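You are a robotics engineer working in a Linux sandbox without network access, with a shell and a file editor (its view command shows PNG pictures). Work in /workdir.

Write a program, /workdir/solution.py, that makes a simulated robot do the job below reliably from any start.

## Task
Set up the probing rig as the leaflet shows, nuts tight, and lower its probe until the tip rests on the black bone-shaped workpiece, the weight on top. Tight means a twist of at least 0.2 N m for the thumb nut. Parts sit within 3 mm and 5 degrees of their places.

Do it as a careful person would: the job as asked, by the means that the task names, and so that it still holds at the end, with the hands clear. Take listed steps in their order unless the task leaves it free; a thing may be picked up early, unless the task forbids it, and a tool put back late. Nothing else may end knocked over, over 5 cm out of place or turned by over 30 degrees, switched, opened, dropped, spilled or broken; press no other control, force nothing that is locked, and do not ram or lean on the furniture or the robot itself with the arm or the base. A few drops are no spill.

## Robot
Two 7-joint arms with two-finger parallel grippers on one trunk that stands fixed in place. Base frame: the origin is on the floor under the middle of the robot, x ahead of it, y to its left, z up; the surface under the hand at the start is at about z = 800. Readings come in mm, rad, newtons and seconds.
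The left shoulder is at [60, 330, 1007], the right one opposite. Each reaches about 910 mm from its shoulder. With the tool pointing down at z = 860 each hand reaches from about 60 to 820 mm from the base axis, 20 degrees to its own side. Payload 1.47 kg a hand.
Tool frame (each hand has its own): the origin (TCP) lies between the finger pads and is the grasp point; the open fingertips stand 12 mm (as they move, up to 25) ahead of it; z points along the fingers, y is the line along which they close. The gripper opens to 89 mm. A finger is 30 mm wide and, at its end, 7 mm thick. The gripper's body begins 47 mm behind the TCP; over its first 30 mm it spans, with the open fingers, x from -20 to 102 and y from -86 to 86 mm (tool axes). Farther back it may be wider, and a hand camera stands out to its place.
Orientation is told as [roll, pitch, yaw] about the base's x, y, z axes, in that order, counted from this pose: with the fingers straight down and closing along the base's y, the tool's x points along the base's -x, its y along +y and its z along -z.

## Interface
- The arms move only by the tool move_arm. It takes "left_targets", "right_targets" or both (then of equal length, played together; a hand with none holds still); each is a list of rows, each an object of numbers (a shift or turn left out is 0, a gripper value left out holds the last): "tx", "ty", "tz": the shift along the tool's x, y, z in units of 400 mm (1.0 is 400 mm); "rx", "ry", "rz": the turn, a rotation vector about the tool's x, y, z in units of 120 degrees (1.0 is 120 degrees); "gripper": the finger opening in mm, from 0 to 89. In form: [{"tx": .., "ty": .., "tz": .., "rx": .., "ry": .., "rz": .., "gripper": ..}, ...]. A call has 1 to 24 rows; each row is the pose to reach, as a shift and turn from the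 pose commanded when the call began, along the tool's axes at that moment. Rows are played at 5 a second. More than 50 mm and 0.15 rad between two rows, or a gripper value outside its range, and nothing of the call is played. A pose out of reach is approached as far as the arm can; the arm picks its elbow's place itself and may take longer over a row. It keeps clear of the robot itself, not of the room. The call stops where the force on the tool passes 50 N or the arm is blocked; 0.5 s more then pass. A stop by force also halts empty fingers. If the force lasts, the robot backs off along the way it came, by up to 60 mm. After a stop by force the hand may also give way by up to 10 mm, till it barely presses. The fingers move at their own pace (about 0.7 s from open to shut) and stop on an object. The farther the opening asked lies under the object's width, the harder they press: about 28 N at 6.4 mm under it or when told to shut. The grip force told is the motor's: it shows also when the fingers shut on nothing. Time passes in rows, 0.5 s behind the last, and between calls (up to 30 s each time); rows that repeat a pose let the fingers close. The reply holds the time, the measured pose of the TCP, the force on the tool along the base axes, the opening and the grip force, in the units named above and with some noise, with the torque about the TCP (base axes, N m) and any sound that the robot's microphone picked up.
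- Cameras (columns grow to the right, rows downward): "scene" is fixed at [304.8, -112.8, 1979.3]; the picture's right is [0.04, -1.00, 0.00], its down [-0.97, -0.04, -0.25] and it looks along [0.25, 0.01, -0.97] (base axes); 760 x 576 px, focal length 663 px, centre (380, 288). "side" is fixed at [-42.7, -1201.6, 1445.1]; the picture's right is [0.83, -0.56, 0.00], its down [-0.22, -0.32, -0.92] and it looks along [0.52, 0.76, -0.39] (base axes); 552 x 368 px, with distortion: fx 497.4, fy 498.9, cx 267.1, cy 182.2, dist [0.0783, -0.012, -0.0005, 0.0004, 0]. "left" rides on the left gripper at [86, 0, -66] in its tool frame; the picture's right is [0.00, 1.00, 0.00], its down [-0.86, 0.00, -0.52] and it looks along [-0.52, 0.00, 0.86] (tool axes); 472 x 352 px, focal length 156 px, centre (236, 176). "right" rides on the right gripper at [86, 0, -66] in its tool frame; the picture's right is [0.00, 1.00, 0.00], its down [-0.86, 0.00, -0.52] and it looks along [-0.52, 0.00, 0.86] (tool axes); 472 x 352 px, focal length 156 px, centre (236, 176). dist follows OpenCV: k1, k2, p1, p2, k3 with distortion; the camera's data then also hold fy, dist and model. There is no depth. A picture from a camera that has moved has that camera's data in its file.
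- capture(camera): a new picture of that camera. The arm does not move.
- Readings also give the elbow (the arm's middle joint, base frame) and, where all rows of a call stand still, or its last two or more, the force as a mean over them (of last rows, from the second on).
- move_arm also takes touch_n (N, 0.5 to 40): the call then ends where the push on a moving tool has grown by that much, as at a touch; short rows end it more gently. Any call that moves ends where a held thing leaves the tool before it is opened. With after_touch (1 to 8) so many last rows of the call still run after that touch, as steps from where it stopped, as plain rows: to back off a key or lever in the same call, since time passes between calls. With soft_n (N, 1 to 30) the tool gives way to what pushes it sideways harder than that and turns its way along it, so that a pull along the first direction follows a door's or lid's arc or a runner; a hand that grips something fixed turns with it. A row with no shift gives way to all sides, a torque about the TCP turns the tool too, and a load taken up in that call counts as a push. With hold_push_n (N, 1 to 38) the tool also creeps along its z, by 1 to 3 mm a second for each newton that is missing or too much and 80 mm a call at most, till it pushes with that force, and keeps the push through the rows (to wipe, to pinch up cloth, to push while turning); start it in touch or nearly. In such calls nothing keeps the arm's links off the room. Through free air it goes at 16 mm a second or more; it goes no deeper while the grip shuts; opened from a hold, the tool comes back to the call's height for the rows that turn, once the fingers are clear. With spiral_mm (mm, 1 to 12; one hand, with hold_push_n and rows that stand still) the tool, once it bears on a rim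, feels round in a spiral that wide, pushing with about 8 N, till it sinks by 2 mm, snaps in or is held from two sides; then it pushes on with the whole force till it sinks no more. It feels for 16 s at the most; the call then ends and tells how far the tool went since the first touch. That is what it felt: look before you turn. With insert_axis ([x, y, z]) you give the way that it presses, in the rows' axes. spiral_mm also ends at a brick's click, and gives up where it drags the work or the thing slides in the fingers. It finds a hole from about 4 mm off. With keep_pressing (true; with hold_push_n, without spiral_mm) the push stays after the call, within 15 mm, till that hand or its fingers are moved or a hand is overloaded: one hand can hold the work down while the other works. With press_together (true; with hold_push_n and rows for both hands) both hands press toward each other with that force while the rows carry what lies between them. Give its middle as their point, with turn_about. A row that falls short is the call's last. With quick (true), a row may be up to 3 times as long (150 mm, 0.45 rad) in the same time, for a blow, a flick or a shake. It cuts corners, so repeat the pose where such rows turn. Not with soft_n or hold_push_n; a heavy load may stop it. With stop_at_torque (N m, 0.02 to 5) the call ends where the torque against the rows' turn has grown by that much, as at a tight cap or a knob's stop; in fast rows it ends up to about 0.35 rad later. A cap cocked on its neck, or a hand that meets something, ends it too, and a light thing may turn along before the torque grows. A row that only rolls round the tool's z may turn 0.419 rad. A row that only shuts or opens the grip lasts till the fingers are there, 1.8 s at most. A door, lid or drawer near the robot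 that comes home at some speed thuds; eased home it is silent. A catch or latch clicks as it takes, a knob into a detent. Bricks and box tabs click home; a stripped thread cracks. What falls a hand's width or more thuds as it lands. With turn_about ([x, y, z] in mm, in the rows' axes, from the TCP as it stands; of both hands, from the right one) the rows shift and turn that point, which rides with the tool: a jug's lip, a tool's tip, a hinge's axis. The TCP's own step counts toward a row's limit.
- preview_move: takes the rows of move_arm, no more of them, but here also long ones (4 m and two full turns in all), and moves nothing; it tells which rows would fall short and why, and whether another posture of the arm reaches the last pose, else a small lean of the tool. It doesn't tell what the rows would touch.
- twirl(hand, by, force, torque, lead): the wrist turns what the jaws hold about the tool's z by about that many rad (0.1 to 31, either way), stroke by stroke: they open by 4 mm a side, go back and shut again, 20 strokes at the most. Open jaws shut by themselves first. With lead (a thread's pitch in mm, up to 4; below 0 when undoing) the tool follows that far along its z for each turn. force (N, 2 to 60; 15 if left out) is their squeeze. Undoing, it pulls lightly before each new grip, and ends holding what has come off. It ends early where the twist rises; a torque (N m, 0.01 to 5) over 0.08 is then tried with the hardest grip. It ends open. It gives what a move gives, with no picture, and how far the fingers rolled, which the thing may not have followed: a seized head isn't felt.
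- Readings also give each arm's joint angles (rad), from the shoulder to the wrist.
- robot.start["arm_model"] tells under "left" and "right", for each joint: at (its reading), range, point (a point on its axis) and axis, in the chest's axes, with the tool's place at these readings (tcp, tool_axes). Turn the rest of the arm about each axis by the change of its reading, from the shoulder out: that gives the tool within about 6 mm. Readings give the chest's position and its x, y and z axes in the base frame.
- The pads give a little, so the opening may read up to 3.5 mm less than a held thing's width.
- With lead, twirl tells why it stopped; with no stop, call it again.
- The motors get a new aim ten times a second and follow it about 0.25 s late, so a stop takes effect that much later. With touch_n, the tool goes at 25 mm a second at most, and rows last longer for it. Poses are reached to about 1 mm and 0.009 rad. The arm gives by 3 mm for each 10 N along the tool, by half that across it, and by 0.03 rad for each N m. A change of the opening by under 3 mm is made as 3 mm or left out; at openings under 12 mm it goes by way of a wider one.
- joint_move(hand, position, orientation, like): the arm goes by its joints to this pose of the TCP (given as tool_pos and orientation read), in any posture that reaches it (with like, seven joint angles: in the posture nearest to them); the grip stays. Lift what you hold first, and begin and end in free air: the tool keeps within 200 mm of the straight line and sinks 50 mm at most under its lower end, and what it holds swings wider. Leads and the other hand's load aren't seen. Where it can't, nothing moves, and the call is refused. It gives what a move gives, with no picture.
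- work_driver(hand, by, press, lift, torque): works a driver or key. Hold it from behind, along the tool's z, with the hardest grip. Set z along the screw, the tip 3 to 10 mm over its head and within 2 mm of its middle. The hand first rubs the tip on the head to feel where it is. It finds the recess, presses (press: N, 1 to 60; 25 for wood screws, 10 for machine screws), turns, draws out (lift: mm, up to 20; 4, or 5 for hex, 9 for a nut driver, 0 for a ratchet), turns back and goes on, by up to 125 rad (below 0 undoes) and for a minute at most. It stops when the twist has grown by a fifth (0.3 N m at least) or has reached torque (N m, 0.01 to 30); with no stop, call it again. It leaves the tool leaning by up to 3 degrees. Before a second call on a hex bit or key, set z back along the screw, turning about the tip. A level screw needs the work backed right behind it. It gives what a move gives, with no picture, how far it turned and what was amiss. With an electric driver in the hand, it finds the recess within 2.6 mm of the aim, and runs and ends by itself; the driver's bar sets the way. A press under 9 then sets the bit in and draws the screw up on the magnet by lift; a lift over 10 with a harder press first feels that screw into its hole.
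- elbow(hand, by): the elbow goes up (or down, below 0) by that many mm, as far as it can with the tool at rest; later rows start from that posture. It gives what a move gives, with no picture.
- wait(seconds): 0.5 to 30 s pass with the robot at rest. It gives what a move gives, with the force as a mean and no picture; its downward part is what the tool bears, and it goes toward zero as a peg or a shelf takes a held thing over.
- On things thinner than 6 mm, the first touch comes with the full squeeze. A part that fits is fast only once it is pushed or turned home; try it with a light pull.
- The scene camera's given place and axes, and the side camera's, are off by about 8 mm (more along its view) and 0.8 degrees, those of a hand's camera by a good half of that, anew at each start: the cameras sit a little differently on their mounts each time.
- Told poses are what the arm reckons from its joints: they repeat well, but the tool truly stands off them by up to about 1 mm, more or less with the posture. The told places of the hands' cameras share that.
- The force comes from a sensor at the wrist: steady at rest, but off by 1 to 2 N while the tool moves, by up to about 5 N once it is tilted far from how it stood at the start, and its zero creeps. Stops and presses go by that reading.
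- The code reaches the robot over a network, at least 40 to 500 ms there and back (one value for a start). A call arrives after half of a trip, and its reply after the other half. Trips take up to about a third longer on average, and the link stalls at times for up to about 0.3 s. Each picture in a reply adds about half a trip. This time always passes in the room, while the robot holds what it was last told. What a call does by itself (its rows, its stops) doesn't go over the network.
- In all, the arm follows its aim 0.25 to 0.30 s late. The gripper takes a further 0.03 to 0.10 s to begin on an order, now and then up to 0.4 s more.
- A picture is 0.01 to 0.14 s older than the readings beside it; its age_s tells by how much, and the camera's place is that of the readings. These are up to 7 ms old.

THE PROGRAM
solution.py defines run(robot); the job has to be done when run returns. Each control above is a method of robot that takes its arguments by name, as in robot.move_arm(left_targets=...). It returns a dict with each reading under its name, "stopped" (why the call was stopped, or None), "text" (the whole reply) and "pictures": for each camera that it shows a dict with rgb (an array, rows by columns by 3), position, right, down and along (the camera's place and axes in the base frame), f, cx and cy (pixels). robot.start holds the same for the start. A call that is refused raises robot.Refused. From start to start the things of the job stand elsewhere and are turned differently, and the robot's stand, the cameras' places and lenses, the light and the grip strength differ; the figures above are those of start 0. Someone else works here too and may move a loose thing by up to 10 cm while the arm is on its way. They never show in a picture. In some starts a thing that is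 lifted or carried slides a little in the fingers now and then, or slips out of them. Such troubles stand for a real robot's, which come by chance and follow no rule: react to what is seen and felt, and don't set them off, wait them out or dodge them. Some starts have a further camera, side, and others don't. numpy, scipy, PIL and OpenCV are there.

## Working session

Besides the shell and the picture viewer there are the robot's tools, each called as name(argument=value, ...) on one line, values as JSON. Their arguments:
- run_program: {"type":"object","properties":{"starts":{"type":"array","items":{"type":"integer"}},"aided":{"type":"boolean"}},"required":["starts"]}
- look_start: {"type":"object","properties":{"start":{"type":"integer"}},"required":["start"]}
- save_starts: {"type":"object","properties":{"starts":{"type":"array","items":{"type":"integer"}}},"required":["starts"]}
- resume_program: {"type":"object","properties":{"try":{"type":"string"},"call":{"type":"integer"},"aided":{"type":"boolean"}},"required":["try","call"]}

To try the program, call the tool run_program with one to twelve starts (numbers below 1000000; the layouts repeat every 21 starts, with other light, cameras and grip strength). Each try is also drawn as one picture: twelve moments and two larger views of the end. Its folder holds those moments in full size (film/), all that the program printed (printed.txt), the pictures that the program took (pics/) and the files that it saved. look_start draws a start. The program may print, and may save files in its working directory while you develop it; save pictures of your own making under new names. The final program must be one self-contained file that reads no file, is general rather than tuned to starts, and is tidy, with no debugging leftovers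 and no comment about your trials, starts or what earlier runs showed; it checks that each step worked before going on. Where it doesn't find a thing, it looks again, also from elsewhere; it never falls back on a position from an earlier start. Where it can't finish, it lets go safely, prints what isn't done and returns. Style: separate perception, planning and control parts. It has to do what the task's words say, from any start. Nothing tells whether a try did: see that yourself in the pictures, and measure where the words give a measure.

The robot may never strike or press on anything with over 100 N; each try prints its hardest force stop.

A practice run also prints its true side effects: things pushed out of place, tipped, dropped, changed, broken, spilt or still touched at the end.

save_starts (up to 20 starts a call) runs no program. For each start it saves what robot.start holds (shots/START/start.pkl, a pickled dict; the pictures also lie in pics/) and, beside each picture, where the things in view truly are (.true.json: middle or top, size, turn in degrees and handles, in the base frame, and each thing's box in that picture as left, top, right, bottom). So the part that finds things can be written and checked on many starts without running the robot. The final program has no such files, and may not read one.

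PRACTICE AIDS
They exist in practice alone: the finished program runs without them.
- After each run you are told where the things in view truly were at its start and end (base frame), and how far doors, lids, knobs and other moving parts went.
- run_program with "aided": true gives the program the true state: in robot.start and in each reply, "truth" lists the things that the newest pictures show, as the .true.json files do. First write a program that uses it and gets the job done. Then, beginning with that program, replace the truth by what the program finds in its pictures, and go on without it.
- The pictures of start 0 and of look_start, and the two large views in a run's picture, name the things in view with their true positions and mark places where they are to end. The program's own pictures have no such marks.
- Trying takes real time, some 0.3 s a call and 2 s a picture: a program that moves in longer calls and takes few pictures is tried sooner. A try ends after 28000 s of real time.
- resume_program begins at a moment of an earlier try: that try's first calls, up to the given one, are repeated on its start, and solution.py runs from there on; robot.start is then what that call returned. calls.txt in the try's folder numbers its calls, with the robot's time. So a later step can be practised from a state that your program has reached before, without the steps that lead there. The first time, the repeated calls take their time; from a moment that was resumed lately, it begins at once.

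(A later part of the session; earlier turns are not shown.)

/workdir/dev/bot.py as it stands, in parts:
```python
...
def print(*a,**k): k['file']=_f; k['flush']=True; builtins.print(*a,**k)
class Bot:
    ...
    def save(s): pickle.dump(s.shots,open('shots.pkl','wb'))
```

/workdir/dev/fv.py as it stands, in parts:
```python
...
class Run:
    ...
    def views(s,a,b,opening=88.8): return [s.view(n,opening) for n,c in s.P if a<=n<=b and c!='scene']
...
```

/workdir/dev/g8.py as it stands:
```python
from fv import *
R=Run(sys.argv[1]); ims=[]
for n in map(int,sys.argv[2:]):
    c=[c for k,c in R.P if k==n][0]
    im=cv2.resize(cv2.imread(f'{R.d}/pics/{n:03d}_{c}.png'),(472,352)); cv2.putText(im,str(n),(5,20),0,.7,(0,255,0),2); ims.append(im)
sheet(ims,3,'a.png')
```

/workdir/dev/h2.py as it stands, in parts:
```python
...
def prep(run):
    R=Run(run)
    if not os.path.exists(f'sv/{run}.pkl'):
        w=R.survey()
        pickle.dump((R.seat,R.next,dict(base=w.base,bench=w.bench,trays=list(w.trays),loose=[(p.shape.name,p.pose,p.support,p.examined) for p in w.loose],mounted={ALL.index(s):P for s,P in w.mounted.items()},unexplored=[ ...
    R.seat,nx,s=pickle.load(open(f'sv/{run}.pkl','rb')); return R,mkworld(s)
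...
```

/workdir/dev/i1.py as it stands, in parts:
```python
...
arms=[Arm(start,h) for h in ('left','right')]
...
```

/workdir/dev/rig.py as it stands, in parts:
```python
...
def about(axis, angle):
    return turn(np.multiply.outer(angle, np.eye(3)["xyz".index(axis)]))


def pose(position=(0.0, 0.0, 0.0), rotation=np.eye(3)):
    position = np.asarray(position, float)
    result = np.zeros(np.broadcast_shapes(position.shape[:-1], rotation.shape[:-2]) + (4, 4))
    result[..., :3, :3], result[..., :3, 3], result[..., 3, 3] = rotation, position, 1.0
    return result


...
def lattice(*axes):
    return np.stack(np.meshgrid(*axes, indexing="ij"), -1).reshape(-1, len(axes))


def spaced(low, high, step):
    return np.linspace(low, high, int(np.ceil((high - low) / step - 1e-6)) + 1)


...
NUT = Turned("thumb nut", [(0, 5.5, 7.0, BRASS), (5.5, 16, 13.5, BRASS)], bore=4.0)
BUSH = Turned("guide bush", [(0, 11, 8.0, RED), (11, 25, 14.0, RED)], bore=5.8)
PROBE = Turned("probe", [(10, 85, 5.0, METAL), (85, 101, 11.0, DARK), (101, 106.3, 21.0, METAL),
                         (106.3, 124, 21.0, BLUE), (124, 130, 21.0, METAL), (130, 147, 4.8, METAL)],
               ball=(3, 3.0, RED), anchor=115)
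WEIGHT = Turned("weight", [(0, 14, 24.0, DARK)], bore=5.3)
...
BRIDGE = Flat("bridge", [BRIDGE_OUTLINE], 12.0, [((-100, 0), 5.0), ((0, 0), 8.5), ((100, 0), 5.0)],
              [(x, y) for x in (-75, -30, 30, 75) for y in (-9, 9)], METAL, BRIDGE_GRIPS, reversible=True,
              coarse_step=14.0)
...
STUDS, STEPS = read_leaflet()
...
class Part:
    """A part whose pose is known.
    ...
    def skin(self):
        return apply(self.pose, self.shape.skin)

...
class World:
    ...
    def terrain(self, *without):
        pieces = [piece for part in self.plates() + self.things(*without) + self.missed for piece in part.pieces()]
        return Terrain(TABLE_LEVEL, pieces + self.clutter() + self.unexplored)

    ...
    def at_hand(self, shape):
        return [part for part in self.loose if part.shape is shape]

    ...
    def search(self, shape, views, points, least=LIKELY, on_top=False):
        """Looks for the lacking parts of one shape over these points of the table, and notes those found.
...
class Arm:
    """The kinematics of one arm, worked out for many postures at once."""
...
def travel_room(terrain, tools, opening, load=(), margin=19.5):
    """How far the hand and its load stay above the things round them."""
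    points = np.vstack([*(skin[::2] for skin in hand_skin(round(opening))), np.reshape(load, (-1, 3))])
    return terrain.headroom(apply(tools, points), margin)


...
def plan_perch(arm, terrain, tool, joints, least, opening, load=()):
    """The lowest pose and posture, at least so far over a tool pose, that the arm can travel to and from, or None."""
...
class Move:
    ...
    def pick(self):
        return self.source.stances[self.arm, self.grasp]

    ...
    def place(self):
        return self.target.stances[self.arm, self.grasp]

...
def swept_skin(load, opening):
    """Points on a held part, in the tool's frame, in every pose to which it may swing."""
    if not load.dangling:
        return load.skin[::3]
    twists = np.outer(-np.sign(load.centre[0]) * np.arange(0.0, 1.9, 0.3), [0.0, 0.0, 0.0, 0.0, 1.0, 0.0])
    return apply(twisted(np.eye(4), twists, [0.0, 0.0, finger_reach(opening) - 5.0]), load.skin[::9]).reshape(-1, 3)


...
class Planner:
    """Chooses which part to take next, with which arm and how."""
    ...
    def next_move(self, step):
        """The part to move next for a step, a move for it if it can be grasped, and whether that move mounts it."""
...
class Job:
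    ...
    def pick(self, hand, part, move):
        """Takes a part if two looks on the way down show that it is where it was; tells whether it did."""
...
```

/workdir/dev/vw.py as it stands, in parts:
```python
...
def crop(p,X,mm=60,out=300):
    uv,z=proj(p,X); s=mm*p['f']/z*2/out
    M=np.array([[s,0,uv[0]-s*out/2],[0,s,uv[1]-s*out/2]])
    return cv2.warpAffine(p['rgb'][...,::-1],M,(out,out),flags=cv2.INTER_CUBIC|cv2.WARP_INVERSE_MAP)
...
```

```bash
cd /workdir && sed -n 168,490p src/d_planning.py; cat dev/i4.py | head -60; cat dev/h2.py | head -40; ls dev/sv | tail -30
```

```text
    folded = [np.r_[joints[0], -0.4, 0.0, 1.75, joints[4:]] for joints in (start, goal)]
    heights = sorted(itertools.product((0.0, 50.0, 100.0, 170.0, 250.0), repeat=2), key=sum)
    rooms = (19.5, 35.0), (19.5, 15.0), (12.0, 15.0), (7.5, 10.0)
    for room, middle, (leave, arrive) in itertools.product(rooms, ([], folded)[roundabout:], heights):
        route = lifted(0, leave) + middle + lifted(1, arrive) + [goal]
        if clear(route, *room):
            return route
    return None


def plan_view(arm, terrain, target, facing, distance, lean, opening, load=()):
    """A tool pose and posture from which the hand's camera sees the target well, or None."""
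    options = lattice(np.radians([0, -20, 20, -45, 45, -75, 75, -110, 110]), np.radians([0, 12, 24, 36, -10]),
                      [0.0, 30.0, 60.0, 100.0, 150.0])
    rotations = tool_rotation(facing + options[:, 0], lean + options[:, 1])
    offsets = CAMERA_PLACE + np.outer(distance + options[:, 2], [-0.34, 0.0, 0.94])
    tools = pose(target - np.einsum("nij,nj->ni", rotations, offsets), rotations)
    free = np.flatnonzero((travel_room(terrain, tools, opening, load) > 15.0)
                          & (apart(tools[:, :3, 3], arm.shoulder) > 185.0))
    if not len(free):
        return None
    joints, costs = arm.solve(tools[free])
    costs = 0.5 * costs + np.abs(options[free]) @ [1.0, 1.5, 0.015]
    costs[terrain.headroom(arm.forearm(joints), 19.5) < 20.0] = np.inf
    best = np.argmin(costs)
    return (tools[free[best]], joints[best]) if np.isfinite(costs[best]) else None


def plan_perch(arm, terrain, tool, joints, least, opening, load=()):
    """The lowest pose and posture, at least so far over a tool pose, that the arm can travel to and from, or None."""
    options = lattice(least + np.arange(0.0, 320.0, 12.0), [0.0, 6.0, 14.0, 28.0, 50.0, 90.0, -20.0, -60.0])
    inward = unit((arm.shoulder - tool[:3, 3]) * [1, 1, 0])
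    tools = shifted(tool, np.outer(options[:, 0], UP) + np.outer(options[:, 1], inward))
    postures, costs = arm.solve(tools, joints)
    costs = 0.3 * costs + np.abs(options) @ [0.02, 0.1] + 5.0 * (options[:, 1] < 0.0)
    costs[travel_room(terrain, tools, opening, load) < 12.0] = np.inf
    return (tools[costs.argmin()], postures[costs.argmin()]) if np.isfinite(costs.min()) else None


class Grasps:
    """The ways to hold a shape: tool poses in its frame, with pinch points, widths and costs.

    A grasp's `bite` is how deep the pads meet the part, which limits how far they may stand askew of its sides."""

    def __init__(self, shape):
        self.shape = shape
        rows = []
        for grip in shape.grips:
            facings = [grip.angle] if shape.round else [grip.angle, grip.angle + np.pi]
            leans = np.radians(np.arange(-175.0, 181.0, 5.0))
            for lean in leans[np.abs(leans) <= grip.most_lean]:
                for tool, height, bite, cost in self._pad_places(grip, lean):
                    rows += [(pose([*grip.place, 0.0], about("z", facing)) @ tool, [*grip.place, height], grip.width,
                              bite, grip.price + cost) for facing in facings]
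        rows += [] if shape.round else self._by_the_faces()
        self.tools, self.pinches, self.widths, bites, self.costs = (np.array(column) for column in zip(*rows))
        self.most_skews = 0.8 * np.arctan2(bites, self.widths)
        self.axial = (self.tools[:, 2, 2] < -0.999) & (apart(self.tools[:, :3, 3], np.zeros(3)) < 0.5)
        self.dangling = np.abs(self.pinches[:, 0] - shape.anchor[0]) > FIRM_LEVER

    def _by_the_faces(self):
        """Grasps on a flat part's rim with the pads on its two faces, for when it stands on its edge."""
        shape, rows = self.shape, []
        for point, tangent in zip(*walk(shape.outlines[0], 10.0)[:2]):
            rim, inward = np.r_[point, shape.height / 2], np.array([-tangent[1], tangent[0], 0.0])
            along, across, _ = np.abs(rim - shape.anchor)
            if along < 50.0 and abs(inward[1]) > 0.9:
                for angle, side in itertools.product((-0.5, 0.0, 0.5), (-1.0, 1.0)):
                    axis = about("z", angle) @ [0.0, np.sign(inward[1]), 0.0]
                    tool = pose(rim + 11.0 * inward - finger_reach(shape.height) * axis,
                                np.stack([np.cross(side * UP, axis), side * UP, axis], 1))
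                    cost = 1.0 + along / 50 + (shape.breadth / 2 - across) / 6
                    rows.append((tool, rim + 5.0 * inward, shape.height, 11.0, cost))
        return rows

    def _pad_places(self, grip, lean):
        """Places of the pads on the grip's line, with the contact's height, the bite and a cost for a weak hold."""
        tip, rotation = finger_reach(grip.width), tool_rotation(0.0, lean)
        side = 1.0 if lean >= 0.0 else -1.0
        corners = np.array([[-15.0, 0.0, tip], [15.0, 0.0, tip]]) @ rotation.T
        line = at_height(np.zeros((1, 2)), 0.0) + np.outer(np.arange(grip.low + 0.5, grip.high), UP)
        centred = np.max(side * (corners[:, 0] - (tip - 9.0) * rotation[0, 2]))
        reaches = [centred] + [reach for reach in {4.4, min(9.0, grip.width / 2 - 1.6), grip.width / 2 - 1.6}
                               if self.shape.round and reach < centred - 1.0]
        step = 2.0 if grip.high - grip.low < 30.0 else 3.0
        lowest = 1.7 if abs(lean) < np.pi / 2 else self.shape.height - 1.7 - np.ptp(corners[:, 2])
        for reach in reaches:
            for level in np.arange(grip.low - 30.0 + (lowest - grip.low) % step, grip.high, step):
                tool = pose([side * (reach - np.max(side * corners[:, 0])), 0.0, level - corners[:, 2].min()], rotation)
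                x, _, z = apply(inverse(tool), line).T
                inset = np.clip(np.minimum(15.0 - np.abs(x), np.minimum(tip - z, z - tip + 26.0)), 0.0, 5.0)
                firm = inset.sum() > (7.0 if abs(lean) > 1.9 else 11.0)
                if firm and apply(inverse(tool), self.shape.skin)[:, 2].min() > -38.0:
                    height = inset @ line[:, 2] / inset.sum()
                    lever = np.linalg.norm(np.r_[grip.place, height] - self.shape.anchor)
                    bite = np.sum(inset > 0.0) / max(abs(np.cos(lean)), 0.01)
                    yield tool, height, bite, (20.0 + 0.4 * lever) / inset.sum() + 0.03 * abs(reach - centred)


grasps_of = functools.cache(Grasps)


def same_poses(shape, frame):
    """The poses in which a shape takes up the same room."""
    if not shape.round:
        return frame @ pose(np.zeros(3), about("z", [0.0, np.pi][:1 + shape.reversible]))
    across = unit(np.cross(UP, frame[:3, 2]) + [0.0, 1e-4, 0.0])
    across = unit(across - (across @ frame[:3, 2]) * frame[:3, 2])
    frame = pose(frame[:3, 3], np.stack([np.cross(across, frame[:3, 2]), across, frame[:3, 2]], 1))
    if abs(frame[2, 2]) > 0.9:
        rolls = np.arange(0.0, 360.0, 15.0)
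    else:
        rolls = np.add.outer([0.0, 180.0], [0.0, -5.0, 5.0, -15.0, 15.0, -30.0, 30.0]).ravel()
    poses = frame @ pose(np.zeros(3), about("z", np.radians(rolls)))
    if shape.reversible and frame[2, 2] < 0.9:
        poses = np.vstack([poses, poses @ pose(shape.height * UP, about("x", np.pi))])
    return poses


@dataclass
class Stance:
    """How the hand stands at a part: the part's pose, the tool's pose and the arm's posture."""

    part: np.ndarray
    tool: np.ndarray
    joints: np.ndarray


class Station:
    """A place where a part rests or is to go, with the cost of each grasp there for each arm.

    `depth` is how far the part has to go straight up to be free, and `gap` how much wider than the part the fingers
    open. Each grasp has a `surcharge` here, and so do tool poses near `shunned` ones."""

    def __init__(self, shape, frame, arms, terrain, depth, gap, skews=SQUARE, surcharge=0.0, shunned=()):
        self.frame, self.arms, self.terrain, self.depth, self.gap = frame, arms, terrain, depth, gap
        self.grasps = grasps = grasps_of(shape)
        skews, self.parts = np.array(skews), same_poses(shape, frame)
        pinches = np.einsum("gij,gj->gi", inverse(grasps.tools)[:, :3], at_height(grasps.pinches, 1.0))
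        spins = turn(np.c_[skews[:, :2], np.zeros(len(skews))])
        about_pinches = pose(pinches[:, None] - np.einsum("sij,gj->gsi", spins, pinches), spins)
        self.holds = np.float32(grasps.tools[:, None] @ about_pinches)
        self.prices = np.float32(np.stack([self._first_sift(np.float32(part) @ self.holds, shunned) + skews[:, 2]
                                           for part in self.parts], 1))
        self.prices += np.reshape(surcharge, (-1, 1, 1)) + 8.0 * (abs(skews[:, 0]) > grasps.most_skews[:, None, None])
        self.floor = self.prices.min((1, 2))
        self.costs = np.full((len(arms), len(grasps.costs)), np.nan)
        self.stances = {}

    def _first_sift(self, tools, shunned):
        """A price for the hand's lean, or infinity where one of its outermost corners would plainly hit something."""
        leans = np.arccos(np.clip(-tools[..., 2, 2], -1.0, 1.0))
        camera_low = np.maximum(-tools[..., 2, 0], 0.0)
        prices = 0.8 * leans + 1.5 * camera_low ** 2 + 2.5 * np.maximum(leans - 0.9, 0.0) * (self.grasps.shape is PROBE)
        prices[(leans > 1.7) | (camera_low > 0.8)] = np.inf
        for width in np.unique(self.grasps.widths):
            chosen = np.isfinite(prices) & (self.grasps.widths == width)[:, None]
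            corners = apply(tools[chosen], hand_corners(width, self.gap))
            prices[chosen] += np.where(self.terrain.headroom(corners, 1.5) > 1.2, 0.0, np.inf)
        for tool in shunned:
            prices += 1.5 * ((np.linalg.norm(tools[..., :3, 3] - tool[:3, 3], axis=-1) < 15.0)
                             & (np.sum(tools[..., :3, :3] * tool[:3, :3], (-1, -2)) > 2.8))
        return prices

    def rate(self, grasps):
        """The costs of these grasps here, for each arm."""
        fresh = grasps[np.isnan(self.costs[0, grasps])]
        self.costs[:, fresh] = np.inf
        rows, parts, skews = np.nonzero(np.isfinite(self.prices[fresh]))
        rows = fresh[rows]
        tools, prices = self.parts[parts] @ self.holds[rows, skews], self.prices[rows, parts, skews]
        for width in np.unique(self.grasps.widths[rows]):
            same = self.grasps.widths[rows] == width
            prices[same] += np.maximum(*(crowding(self.terrain, tools[same], width + gap) for gap in (0.0, self.gap)))
        for number, arm in enumerate(self.arms):
            wrists = tools[:, :3, 3] - 247.0 * tools[:, :3, 2]
            near = np.flatnonzero(np.isfinite(prices) & (np.linalg.norm(wrists - arm.shoulder, axis=1) < 730.0))
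            if not len(near):
                continue
            joints, awkward = arm.solve(tools[near])
            awkward = np.maximum(awkward, arm.solve(raised(tools[near], max(self.depth + 8.0, 30.0)), joints)[1])
            awkward[self.terrain.headroom(arm.forearm(joints), 19.5) < 10.0] = np.inf
            for k, posture, cost in zip(near, joints, prices[near] + 0.5 * awkward):
                if cost < self.costs[number, rows[k]]:
                    self.costs[number, rows[k]] = cost
                    self.stances[number, rows[k]] = Stance(self.parts[parts[k]], tools[k].copy(), posture.copy())
        return self.costs[:, grasps]


@dataclass
class Move:
    """One arm takes a part from one station to another in one grasp."""

    cost: float
    arm: int
    grasp: int
    source: Station
    target: Station

    @property
    def pick(self):
        return self.source.stances[self.arm, self.grasp]

    @property
    def place(self):
        return self.target.stances[self.arm, self.grasp]

    @property
    def width(self):
        return self.source.grasps.widths[self.grasp]

    @property
    def dangling(self):
        return self.source.grasps.dangling[self.grasp]

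    @property
    def hold(self):
        """The part's pose in the tool's frame."""
        return inverse(self.source.grasps.tools[self.grasp])

    def placing(self, frame, hold):
        """The tool's pose that sets the part, held as it now is, in a new frame of the target."""
        askew = self.hold @ inverse(self.place.part) @ self.place.tool
        return frame @ inverse(self.target.frame) @ self.place.part @ inverse(hold) @ askew


def plan_move(source, target, limit=np.inf):
    """The cheapest move between two stations that costs less than `limit`, or None."""
    grasps = source.grasps
    floor = grasps.costs + source.floor + target.floor
    order = np.argsort(floor)
    best = None
    for batch in np.array_split(order, len(order) // 24 + 1):
        batch = batch[floor[batch] + 0.3 < limit]
        if not len(batch):
            break
        batch = batch[np.isfinite(source.rate(batch).min(0))]
        costs = grasps.costs[batch] + source.rate(batch) + target.rate(batch)
        if len(batch) and costs.min() < limit:
            arm, k = np.unravel_index(costs.argmin(), costs.shape)
            limit = costs.min()
            best = Move(limit, int(arm), int(batch[k]), source, target)
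    return best


def free_spots(bench, terrain, arms, near, size, count=3):
    """Roomy spots on the table, within easy reach and not far from a point."""
    points = apply(bench, lattice(np.arange(-290.0, 100.0, 15.0), np.arange(-510.0, 560.0, 15.0), [0.0]))
    rooms = np.zeros(len(points))
    for radius in np.arange(12.0, 200.0, 12.0):
        rings = points[:, None] + at_height(circle(radius, count=int(radius / 2) + 6), 0.0)
        rooms[(rooms == radius - 12.0) & (terrain.height(rings, 7.5).max(1) <= TABLE_LEVEL + 0.5)] = radius
    arm = min(arms, key=lambda one: np.linalg.norm(one.shoulder - near))
    reach = np.linalg.norm((points - arm.shoulder)[:, :2], axis=1)
    costs = (np.abs(reach - 420.0) / 100 + np.linalg.norm(points - near, axis=1) / 250
             - np.minimum(rooms, size + 100.0) / 35)
    costs[(rooms < size + 15.0) | (reach < 230.0)] = np.inf
    spots = []
    while len(spots) < count and np.isfinite(costs.min()):
        spots.append(points[costs.argmin()])
        costs[np.linalg.norm(points - spots[-1], axis=1) < 110.0] = np.inf
    return spots


def rest_stations(shape, spots, arms, terrain, lying):
    """Stations where a part can be stood or laid on the table.

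    A flat part is laid down by leaning it past its balance, so that it falls on its face as the fingers open wide.
    One that is already level may also be held with the fingertips a little below it."""
    gap, rotations = RELEASE_GAP, np.eye(3)[None]
    if not shape.round:
        spots = [spot + (0.0 if lying else 4.0) * UP for spot in spots]
        rotations = about("z", np.arange(4 if shape.reversible else 8) * np.pi / 4)
        if lying:
            slope = np.arctan2(shape.breadth, shape.height) - 0.25
            gap, rotations = TIPPING_GAP, np.vstack([rotations @ about("x", side * slope) for side in (-1.0, 1.0)])
    elif lying:
        rotations = about("z", np.arange(6 if shape.reversible else 12) * np.pi / 6) @ about("y", np.pi / 2)
    if not spots or shape in ((ROUND, WEIGHT) if lying else (PROBE,)):
        return []
    return [Station(shape, frame, arms, terrain, 0.0, gap)
            for frame in resting_poses(shape, np.array(spots), rotations)]


def plan_transfer(source, goal, rests):
    """The first move on the cheapest way to the goal: straight there, or by way of one or two rests on the table.

    `rests(lying)` gives the stations at which the part can be stood or laid down."""
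    rest_price, dear = 3.0, 14.0
    best = plan_move(source, goal, dear)
    limit = best.cost if best else 3 * dear
    onward = {}
    for lying in (False, True)[:1 + source.grasps.shape.round]:
        if limit < (rest_price + 2.5) * (1 + lying) and not (lying and not onward):
            break
        standing = dict(onward)
        for rest in rests(lying):
            first = plan_move(source, rest, min(dear, limit - rest_price - 1.0))
            if lying and first is None:
                continue
            ways = [(goal, 0.0)] + [(station, cost + rest_price) for station, cost in standing.items()]
            onward[rest] = np.inf
            for station, cost in ways:
                move = plan_move(rest, station, min(dear, onward[rest] - cost, limit - cost - rest_price))
                onward[rest] = move.cost + cost if move else onward[rest]
            if first and first.cost + rest_price + onward[rest] < limit:
                best, limit = first, first.cost + rest_price + onward[rest]
    return best


def handles(part):
    """The pieces by which a part can be drawn along: a short one as a whole, a long one by either end."""
    if part.shape is not BRIDGE:
        return [Part(part.shape, part.pose)]
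    return [Part(BRIDGE_END, part.pose @ pose([side * (BRIDGE.size - BRIDGE_END.size), 0.0, 0.0])) for side in (-1, 1)]


def ways_out(part, world, terrain, arms, snags):
    """Straight shifts that are open to a part, each with a cost for how far it then still is from lying free.

    `snags` are places where it could not be grasped. An end is swung only a little, lest it lever things aside."""
    cell, half = 4.0, 70
    shifts = lattice(*[np.arange(-half, half + 1) * cell] * 2, [0.0])
from i2 import *
def nud(part):
    P=Planner(w,arms); t=time.time()
    for h in handles(part):
        c,b=P._drawing(part,h); print('handle',h.centre,'cost',c,b and (b[0],b[1].tool[:3,3],b[1].tool[:3,2],b[2]))
    print(time.time()-t)
part=w.at_hand(BRIDGE)[0]; report(part,False); nud(part)
part=refind(R.views(676,698,46.)); nud(part)
for c,yaw in [((775,131),90),((780,-100),92),((783,-290),90),((770,0),90)]:
    part.pose=pose([*c,800.],about('z',np.radians(yaw))); print(c); report(part,False); nud(part)
from fv import *
def prep(run):
    R=Run(run)
    if not os.path.exists(f'sv/{run}.pkl'):
        w=R.survey()
        pickle.dump((R.seat,R.next,dict(base=w.base,bench=w.bench,trays=list(w.trays),loose=[(p.shape.name,p.pose,p.support,p.examined) for p in w.loose],mounted={ALL.index(s):P for s,P in w.mounted.items()},unexplored=[])),open(f'sv/{run}.pkl','wb'))
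    R.seat,nx,s=pickle.load(open(f'sv/{run}.pkl','rb')); return R,mkworld(s)
PR,WE=STEPS[15],STEPS[16]
def tell(w,st,f):
    real, planned = (apply(one, st.shape.anchor) - apply(w.base, GUIDE_CENTRE) for one in (f.pose, w.goal(st)))
    print(st.shape.name,'sup %.2f seen %d'%(f.support,f.seen),'tilt %.1f lean %.1f'%(np.degrees(tilt(f.pose)),np.degrees(np.arccos(unit(real)[2]))),real,'dr %.1f'%(np.linalg.norm(real)-np.linalg.norm(planned)),w.in_place(st,f.pose))
if __name__=='__main__':
    R,w=prep('039_start199'); w.loose=[]
    for st in STEPS[:16]: w.mounted[st]=pose(st.place)
    V=R.views(1105,1114,70); w.follow_base(V); w.follow_swaying(V); print(w.base[:3,3],np.degrees(tilt(w.mounted[PR])))
    V=R.views(1137,1155,70); w.follow_base(V); f=w.find_on_place(WE,V); tell(w,WE,f); tell(w,PR,w.find_on_place(PR,V))
    sheet([zoom(v,[(WEIGHT,f.pose)],apply(f.pose,WEIGHT.anchor),60,400) for v in V],3,'a.png')
037_start168.pkl
037_start169.pkl
037_start170.pkl
037_start171.pkl
037_start172.pkl
037_start173.pkl
037_start174.pkl
037_start175.pkl
037_start176.pkl
037_start177.pkl
038_start178.pkl
038_start179.pkl
038_start180.pkl
038_start181.pkl
038_start182.pkl
038_start183.pkl
038_start184.pkl
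038_start185.pkl
038_start186.pkl
038_start187.pkl
038_start188.pkl
039_start189.pkl
039_start199.pkl
043_start209.pkl
```

View /workdir/runs/048_start230/film/07_1001s.png

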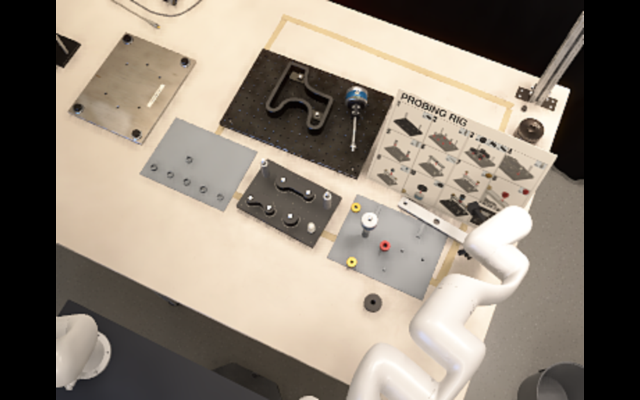

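```bash
cd /workdir && cmp solution.py dev/solution_048.py && cat > solution.py <<'X'
def run(robot):
    print(robot.start["text"])
    for c in ("right", "scene"):
        robot.capture(camera=c)
X
```

```text
(no output)
```

resume_program(try="048_start230", call=618)

```text
start 230: the program ran to its end; ended at 1017 s after 2 calls; force stops 0; side effects: rig bridge is still touched; picture: runs/050_start230/film.png
truly, at the start (base frame, mm): probing base middle [670.0, 26.0, 858.0], turned -87.0 degrees; locating dowel middle [541.0, 187.0, 821.0], turned 77.0 degrees; locating dowel middle [564.0, 325.0, 827.0], turned 156.0 degrees; locating dowel middle [632.0, 189.0, 827.0], turned -174.0 degrees; locating dowel middle [681.0, 308.0, 827.0], turned -156.0 degrees; locating dowel middle [617.0, 477.0, 806.0], turned -1.0 degrees; bone-shaped workpiece middle [730.0, 379.0, 819.0], turned -90.0 degrees; bowed workpiece middle [738.0, 224.0, 819.0], turned 103.0 degrees; round workpiece middle [657.0, 401.0, 819.0], turned 157.0 degrees; datum ball middle [549.0, 281.0, 828.0], turned -65.0 degrees; bridge column middle [698.0, -308.0, 842.0], turned 142.0 degrees; bridge column middle [611.0, -414.0, 842.0], turned 127.0 degrees; probe bridge middle [769.0, -373.0, 815.0], turned 88.0 degrees; guide bush middle [647.0, -277.0, 818.0], turned -69.0 degrees; plunger probe middle [659.0, -216.0, 879.0], turned -90.0 degrees; probe weight middle [545.0, -379.0, 811.0], turned -180.0 degrees
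truly, at the end (base frame, mm): probing base middle [657.0, 18.0, 858.0], turned -94.0 degrees; locating dowel middle [700.0, 55.0, 827.0], turned -44.0 degrees; locating dowel middle [694.0, -25.0, 827.0], turned 103.0 degrees; locating dowel middle [613.0, 114.0, 827.0], turned 148.0 degrees; locating dowel middle [608.0, 54.0, 827.0], turned 167.0 degrees; locating dowel middle [610.0, -10.0, 827.0], turned -177.0 degrees; bone-shaped workpiece middle [698.0, 19.0, 831.0], turned -94.0 degrees; bowed workpiece middle [618.0, 83.0, 831.0], turned -95.0 degrees; round workpiece middle [611.0, -10.0, 831.0], turned 149.0 degrees; datum ball middle [605.0, -76.0, 835.0], turned -102.0 degrees; bridge column middle [705.0, 115.0, 854.0], turned 82.0 degrees; bridge column middle [689.0, -85.0, 854.0], turned 156.0 degrees; probe bridge middle [780.0, -384.0, 832.0], turned 78.0 degrees; guide bush middle [647.0, -277.0, 819.0], turned -69.0 degrees; plunger probe middle [659.0, -216.0, 879.0], turned -90.0 degrees; probe weight middle [494.0, -308.0, 807.0], turned 175.0 degrees
t: 1016.5
left_tool_pos: [300.3, 479.0, 1079.9]
left_orientation: [0.002, 0.0, -3.138]
left_contact_force: [0.1, -0.5, -0.6]
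left_wrist_torque: [0.06, 0.01, -0.03]
left_width: 33.5
left_grasp_force: 0.1
left_joint angles: [-0.572, -0.665, 0.01, 2.297, 0.007, 1.511, -0.56]
left_elbow: [-57.2, 254.1, 1269.9]
right_tool_pos: [756.9, -476.0, 876.2]
right_orientation: [0.099, 0.234, -1.747]
right_contact_force: [-1.2, -0.1, -2.2]
right_wrist_torque: [-0.14, 0.02, 0.17]
right_width: 33.8
right_grasp_force: 23.2
right_joint angles: [-0.279, 0.93, 0.0, 0.946, 0.26, 1.201, -1.749]
right_elbow: [315.9, -403.1, 1139.9]
right joints allow a turn about the tool's z of: [5.061, -1.396]
chest position: [-0.2, 0.0, 1007.0]
chest axes: [[1.0, 0.0, 0.0], [0.0, 1.0, 0.0], [0.0, 0.0, 1.0]]
```

resume_program(try="048_start230", call=620)

```text
start 230: the program ran to its end; ended at 1020 s after 2 calls; force stops 1, the hardest at 50 N; side effects: rig bridge is still touched; picture: runs/051_start230/film.png
truly, at the start (base frame, mm): probing base middle [670.0, 26.0, 858.0], turned -87.0 degrees; locating dowel middle [541.0, 187.0, 821.0], turned 77.0 degrees; locating dowel middle [564.0, 325.0, 827.0], turned 156.0 degrees; locating dowel middle [632.0, 189.0, 827.0], turned -174.0 degrees; locating dowel middle [681.0, 308.0, 827.0], turned -156.0 degrees; locating dowel middle [617.0, 477.0, 806.0], turned -1.0 degrees; bone-shaped workpiece middle [730.0, 379.0, 819.0], turned -90.0 degrees; bowed workpiece middle [738.0, 224.0, 819.0], turned 103.0 degrees; round workpiece middle [657.0, 401.0, 819.0], turned 157.0 degrees; datum ball middle [549.0, 281.0, 828.0], turned -65.0 degrees; bridge column middle [698.0, -308.0, 842.0], turned 142.0 degrees; bridge column middle [611.0, -414.0, 842.0], turned 127.0 degrees; probe bridge middle [769.0, -373.0, 815.0], turned 88.0 degrees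; guide bush middle [647.0, -277.0, 818.0], turned -69.0 degrees; plunger probe middle [659.0, -216.0, 879.0], turned -90.0 degrees; probe weight middle [545.0, -379.0, 811.0], turned -180.0 degrees
truly, at the end (base frame, mm): probing base middle [657.0, 18.0, 858.0], turned -94.0 degrees; locating dowel middle [700.0, 55.0, 827.0], turned -44.0 degrees; locating dowel middle [694.0, -25.0, 827.0], turned 103.0 degrees; locating dowel middle [613.0, 114.0, 827.0], turned 148.0 degrees; locating dowel middle [608.0, 54.0, 827.0], turned 167.0 degrees; locating dowel middle [610.0, -10.0, 827.0], turned -177.0 degrees; bone-shaped workpiece middle [698.0, 19.0, 831.0], turned -94.0 degrees; bowed workpiece middle [618.0, 83.0, 831.0], turned -95.0 degrees; round workpiece middle [611.0, -10.0, 831.0], turned 149.0 degrees; datum ball middle [605.0, -76.0, 835.0], turned -102.0 degrees; bridge column middle [705.0, 115.0, 854.0], turned 82.0 degrees; bridge column middle [689.0, -85.0, 854.0], turned 156.0 degrees; probe bridge middle [785.0, -192.0, 907.0], turned 69.0 degrees; guide bush middle [647.0, -277.0, 819.0], turned -69.0 degrees; plunger probe middle [659.0, -216.0, 879.0], turned -90.0 degrees; probe weight middle [494.0, -308.0, 807.0], turned 175.0 degrees
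t: 1019.7
left_tool_pos: [299.9, 478.6, 1079.6]
left_orientation: [0.002, 0.0, -3.137]
left_contact_force: [0.1, -0.5, -0.5]
left_wrist_torque: [0.07, 0.01, -0.02]
left_width: 33.5
left_grasp_force: 0.1
left_joint angles: [-0.571, -0.667, 0.012, 2.299, 0.009, 1.511, -0.559]
left_elbow: [-58.2, 254.1, 1269.9]
right_tool_pos: [769.9, -209.6, 993.9]
right_orientation: [0.099, 0.253, -1.707]
right_contact_force: [0.2, 1.7, -1.3]
right_wrist_torque: [-0.19, 0.05, 0.02]
right_width: 33.8
right_grasp_force: 27.4
right_joint angles: [0.073, 0.892, 0.056, 0.703, 0.178, 1.391, -1.333]
right_elbow: [319.9, -308.1, 1149.9]
chest position: [-0.2, 0.3, 1007.0]
chest axes: [[1.0, 0.0004, 0.0], [-0.0004, 1.0, -0.0002], [0.0, 0.0002, 1.0]]
stops so far: 1, the hardest at 50 N
stopped (right hand): the force on the tool passed its limit at 50 N (the readings are from after the stop); the commanded pose is now the measured one
```

```bash
cd /workdir && cp dev/solution_048.py solution.py; ls runs | tail -4; ls runs/05[01]*/pics
```

```text
049_start231
049_start251
050_start230
051_start230
runs/050_start230/pics:
673_right.json
673_right.png
674_scene.json
674_scene.png

runs/051_start230/pics:
676_right.json
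676_right.png
677_scene.json
677_scene.png
```

```bash
cd /workdir/dev && cat i2.py | head -40; cat dv.py | head -50; python3 g8.py 048_start230 610 616 622 637 643 649 653 656 659; cd .. ; python3 - <<'X'
from PIL import Image
W=Image.new('RGB',(1500,400))
W.paste(Image.open('runs/050_start230/pics/673_right.png'),(0,0)); W.paste(Image.open('runs/051_start230/pics/676_right.png'),(480,0)); W.paste(Image.open('runs/051_start230/pics/677_scene.png').crop((300,100,760,450)).resize((526,400)),(960,0)); W.save('pics/b.png')
X
```

```text
from i1 import *
stage(w,11,pose([657,17,818],about('z',np.radians(-95))))
def refind(V):
    w.loose=[p for p in w.loose if p.shape is not BRIDGE]; w.missed=[]
    spot=np.array([770,-380,815.]); pts=spot+lattice(*[spaced(-80,80,4.0)]*2,[0.0])
    w.search(BRIDGE,V,pts); part=w.at_hand(BRIDGE)[0]; part.examined=True; return part
def report(part,full=True):
    print(part.pose, apply(inverse(w.bench),part.centre),np.degrees(tilt(part.pose)))
    P=Planner(w,arms)
    t=time.time(); part,move,direct=P.next_move(BR); print('t',time.time()-t,'direct',direct)
    if move is None: print('no move'); return P,None
    print(move.cost,move.arm,move.source.grasps.pinches[move.grasp],move.source.grasps.costs[move.grasp],'\n',move.pick.tool,move.pick.joints)
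    if full:
        g=move.source.grasps; idx=np.arange(len(g.costs)); c=move.source.rate(idx); c2=move.target.rate(idx)
        for x in np.unique(g.pinches[:,0].round()):
            m=(g.pinches[:,0].round()==x)&(g.widths==34)
            if m.any(): print(x,g.costs[m].min(),c[:,m].min(1),c2[:,m].min(1))
    return P,move
if __name__=='__main__':
    part=refind(R.views(601,624,2.))
    P,move=report(part)
    w.loose.remove(part)
    print(free_spots(w.bench,w.terrain(),arms,part.centre,BRIDGE.size))
    m=P.cut_short(move); print(m.target.frame)
    part=refind(R.views(676,698,46.)); report(part)
from rig import *
import rig,pickle,glob,sys,time,os
from data import draw,zoom,NAMES,SH
from vw import sheet
np.set_printoptions(precision=2,suppress=True,linewidth=200)
ALL=list(STUDS)+STEPS
if os.path.exists('/workdir/pics/a.png'): os.remove('/workdir/pics/a.png')
def mkworld(s):
    w=World.__new__(World); w.base,w.bench,w.trays,w.unexplored=s['base'],s['bench'],s['trays'],s['unexplored']; w.decoys=[Part(SH[n],P) for n,P in s.get('decoys',[])]; w.missed=[Part(SH[n],P) for n,P in s.get('missed',[])]
    w.loose=[Part(SH[n],*r) for n,*r in s['loose']]; w.mounted={ALL[i]:P for i,P in s['mounted'].items()}; return w
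def rd(run): return sorted(glob.glob(f'/workdir/runs/{run}*'))[0]
def lv(run,n):
    n=min(ns(run),key=lambda k:abs(k-n))
    d=pickle.load(open(f'{rd(run)}/dbg/v{n:04d}.pkl','rb')); v=View(d['picture'],d['told'],d['seat'],d['tool'],d['opening']); v.rgb=d['picture']['rgb']; v.truth=d['truth']; v.n=n
    v.load=d['load'] and Part(SH[d['load'][0]],d['load'][1]); v.world=mkworld(d['world']); return v
def ns(run): return [int(f[-8:-4]) for f in sorted(glob.glob(f'{rd(run)}/dbg/v*.pkl'))]
def items(v): return [(p.shape,p.pose) for p in v.world.things()]+([(v.load.shape,v.tool@v.load.pose,(0,0,255))] if v.load else [])
if __name__=='__main__':
    run=sys.argv[1]; mode=sys.argv[2]; ims=[]
    for n in map(int,sys.argv[3:]):
        v=lv(run,n)
        if mode[0]=='h': ims.append(zoom(v,items(v) if mode=='h' else [],apply(v.tool,[0,0,25.]),55,400))
        else: ims.append(draw(v,items(v) if mode=='f' else [],1.5))
    sheet(ims,min(len(ims),3 if mode[0]=='h' else 2),'a.png')
```

View /workdir/pics/a.png

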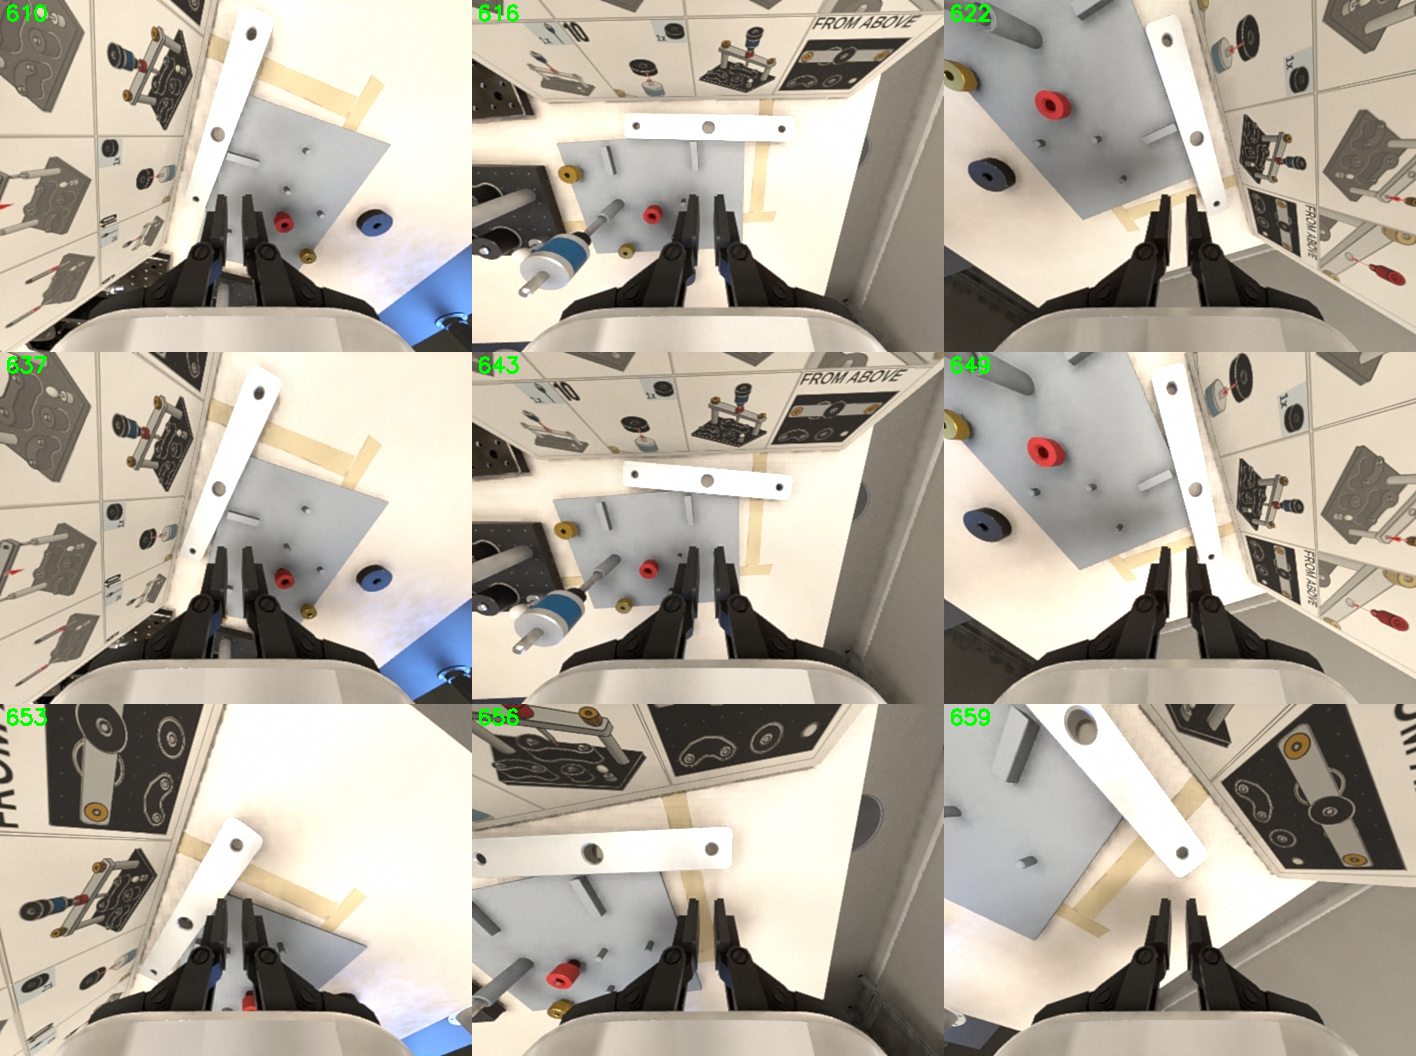

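View /workdir/pics/b.png

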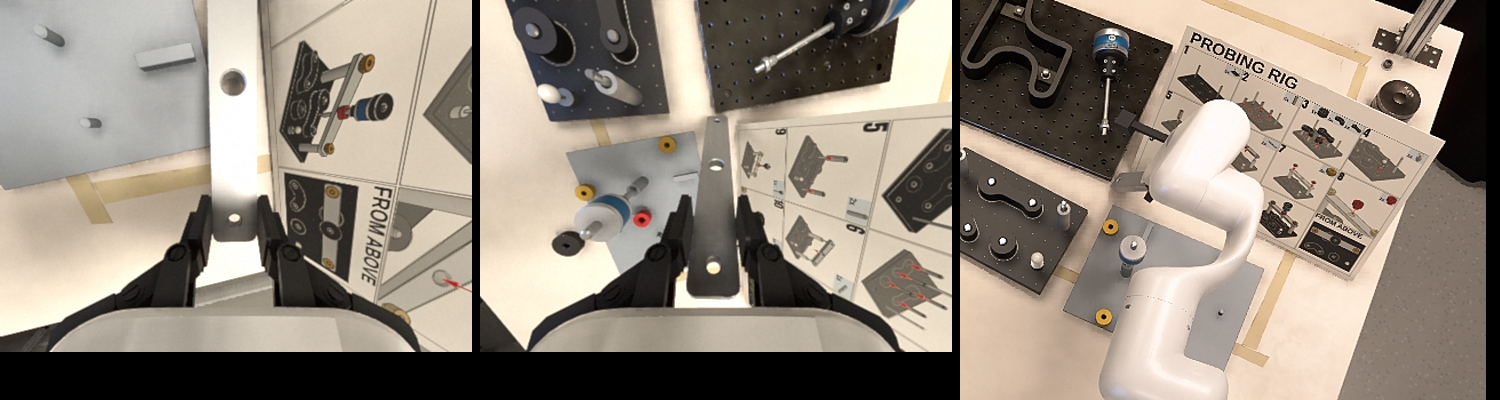

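```bash
cd /workdir/dev && cat i1.py | head -30; cat > j3.py <<'X'
from h2 import *
R,w=prep('048_start230')
start=pickle.load(open('/workdir/shots/209/start.pkl','rb')); arms=[Arm(start,h) for h in ('left','right')]
w.base=pose([657,18,818],about('z',np.radians(-94)))
for st in STEPS[:11]: w.mounted[st]=pose(st.place)
w.loose=[p for p in w.loose if p.shape in (PROBE,WEIGHT,BUSH,NUT)]; w.missed=[]
spot=np.array([770,-380,815.]); pts=spot+lattice(*[spaced(-80,80,4.0)]*2,[0.0])
w.search(BRIDGE,R.views(637,659,12.),pts); part=w.at_hand(BRIDGE)[0]; part.examined=True
print(part.pose,part.centre)
P=Planner(w,arms); p,move,direct=P.next_move(STEPS[11]); print(direct,move and (move.arm,move.dangling,move.source.grasps.pinches[move.grasp],move.source.depth,move.pick.tool,move.pick.joints))
pickle.dump((part.pose,move.hold,move.pick.tool,move.pick.joints,move.place.tool,move.place.joints),open('sv/j3.pkl','wb'))
w.loose.remove(part); T=w.terrain()
load=Part(BRIDGE,move.hold,dangling=move.dangling); skin=swept_skin(load,33.8)
print('room',travel_room(T,move.pick.tool,33.8,skin))
print(plan_perch(arms[1],T,move.pick.tool,move.pick.joints,20.,33.8,skin))
print(skin.min(0),skin.max(0),load.centre)
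X
python3 j3.py; grep -n "class Part" -A28 ../src/*.py | head -60; grep -n "def headroom" -B22 -A8 ../src/*.py
```

```text
from h2 import *
R,w=prep('043_start209')
print(found(w)); print('bench',w.bench[:3,3],np.degrees(heading(w.bench)))
start=pickle.load(open('/workdir/shots/20/start.pkl','rb')) if os.path.exists('/workdir/shots/20/start.pkl') else pickle.load(open('/workdir/shots/189/start.pkl','rb'))
arms=[Arm(start,h) for h in ('left','right')]
def stage(w,n,base=None):
    if base is not None: w.base=base
    for st in STEPS[:n]:
        w.mounted[st]=pose(st.place)
    done={st.shape for st in STEPS[:n]}
    w.loose=[p for p in w.loose if p.shape not in done]
BR=STEPS[11]
if __name__=='__main__':
    stage(w,11,pose([657,17,818],about('z',np.radians(-95))))
    P=Planner(w,arms); part=w.at_hand(BRIDGE)[0]
    print(part.pose, apply(inverse(w.bench),part.centre))
    t=time.time(); part,move,direct=P.next_move(BR); print(time.time()-t,direct,move.cost,move.arm,move.source.grasps.pinches[move.grasp],move.source.grasps.costs[move.grasp],move.pick.tool,move.pick.joints)
    g=move.source.grasps; idx=np.arange(len(g.costs)); c=move.source.rate(idx); c2=move.target.rate(idx)
    for x in np.unique(g.pinches[:,0].round()):
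        m=(g.pinches[:,0].round()==x)&(g.widths==34)
        if m.any(): print(x,g.costs[m].min(),c[:,m].min(1),c2[:,m].min(1))
    w.loose.remove(part)
    print(free_spots(w.bench,w.terrain(),arms,part.centre,BRIDGE.size))
    m=P.cut_short(move); print(m.target.frame)
[[   0.16   -0.98    0.08  773.87]
 [   0.99    0.16    0.01 -379.85]
 [  -0.02    0.08    1.    805.22]
 [   0.      0.      0.      1.  ]] [ 774.34 -379.78  811.2 ]
False (1, np.True_, array([100.  ,   0.  ,   7.63]), np.float64(32.39700128390757), array([[   0.17,    0.97,    0.16,  755.91],
       [   0.96,   -0.2 ,    0.21, -481.56],
       [   0.23,    0.12,   -0.96,  832.71],
       [   0.  ,    0.  ,    0.  ,    1.  ]]), array([-0.29,  0.94,  0.01,  1.06,  0.28,  1.06, -1.79]))
room -244.83086178356382
(array([[   0.17,    0.97,    0.16,  707.06],
       [   0.96,   -0.2 ,    0.21, -470.92],
       [   0.23,    0.12,   -0.96, 1056.71],
       [   0.  ,    0.  ,    0.  ,    1.  ]]), array([-0.3 ,  0.65, -0.  ,  0.91,  0.25,  1.49, -1.69]))
[-107.47  -17.      0.5 ] [210.05  17.   234.81] [95.49 -0.   45.43]
../src/b_shapes.py:336:class Part:
../src/b_shapes.py-337-    """A part whose pose is known.
../src/b_shapes.py-338-
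../src/b_shapes.py-339-    One that is `engaged` on another has to be drawn so far along its axis to be free; a `dangling` one is held so far
../src/b_shapes.py-340-    from its middle that it may swing down between the pads."""
../src/b_shapes.py-341-
../src/b_shapes.py-342-    shape: object
../src/b_shapes.py-343-    pose: np.ndarray
../src/b_shapes.py-344-    support: float = 1.0
../src/b_shapes.py-345-    examined: bool = False
../src/b_shapes.py-346-    engaged: float = 0.0
../src/b_shapes.py-347-    dangling: bool = False
../src/b_shapes.py-348-
../src/b_shapes.py-349-    @property
../src/b_shapes.py-350-    def centre(self):
../src/b_shapes.py-351-        return apply(self.pose, self.shape.anchor)
../src/b_shapes.py-352-
../src/b_shapes.py-353-    @property
../src/b_shapes.py-354-    def skin(self):
../src/b_shapes.py-355-        return apply(self.pose, self.shape.skin)
../src/b_shapes.py-356-
../src/b_shapes.py-357-    def pieces(self):
../src/b_shapes.py-358-        return [apply(self.pose, piece) for piece in self.shape.pieces]
../src/b_shapes.py-359-
../src/b_shapes.py-360-
../src/b_shapes.py-361-class Terrain:
../src/b_shapes.py-362-    """A height map of convex pieces on the table."""
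../src/b_shapes.py-363-
../src/b_shapes.py-364-    CELL, CORNER, SHAPE = 1.5, np.array([100.0, -800.0]), (640, 1120)
../src/b_shapes.py-363-
../src/b_shapes.py-364-    CELL, CORNER, SHAPE = 1.5, np.array([100.0, -800.0]), (640, 1120)
../src/b_shapes.py-365-
../src/b_shapes.py-366-    def __init__(self, floor, pieces):
../src/b_shapes.py-367-        self.floor = floor
../src/b_shapes.py-368-        self.maps = {0.0: np.full(self.SHAPE, floor, np.float32)}
../src/b_shapes.py-369-        for piece in sorted(pieces, key=lambda corners: corners[:, 2].max()):
../src/b_shapes.py-370-            cells = np.int32(np.rint((piece[:, 1::-1] - self.CORNER[::-1]) / self.CELL * 16))
../src/b_shapes.py-371-            cv2.fillConvexPoly(self.maps[0.0], cv2.convexHull(cells), float(piece[:, 2].max()), shift=4)
../src/b_shapes.py-372-
../src/b_shapes.py-373-    def height(self, points, margin=0.0):
../src/b_shapes.py-374-        """The greatest height within `margin` of each point or, for a margin below zero, the least."""
../src/b_shapes.py-375-        if margin not in self.maps:
../src/b_shapes.py-376-            step = min(margin, 7.5)
../src/b_shapes.py-377-            self.height(np.zeros((1, 3)), margin - step)
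../src/b_shapes.py-378-            reach = np.arange(-int(abs(step) / self.CELL), int(abs(step) / self.CELL) + 1) * self.CELL
../src/b_shapes.py-379-            disc = np.uint8(np.hypot(*np.meshgrid(reach, reach)) <= abs(step) + 0.3)
../src/b_shapes.py-380-            self.maps[margin] = (cv2.dilate if step > 0.0 else cv2.erode)(self.maps[margin - step], disc)
../src/b_shapes.py-381-        cells = ((points[..., k] - self.CORNER[k]) / self.CELL + 0.5 for k in range(2))
../src/b_shapes.py-382-        row, column = (np.clip(cell, 0, count - 1).astype(np.int32) for cell, count in zip(cells, self.SHAPE))
../src/b_shapes.py-383-        return self.maps[margin].ravel()[row * self.SHAPE[1] + column]
../src/b_shapes.py-384-
../src/b_shapes.py:385:    def headroom(self, points, margin):
../src/b_shapes.py-386-        """How far each set of points stays above everything within `margin` of it."""
../src/b_shapes.py-387-        return np.min(points[..., 2] - self.height(points, margin), -1)
../src/b_shapes.py-388-
../src/b_shapes.py-389-
```

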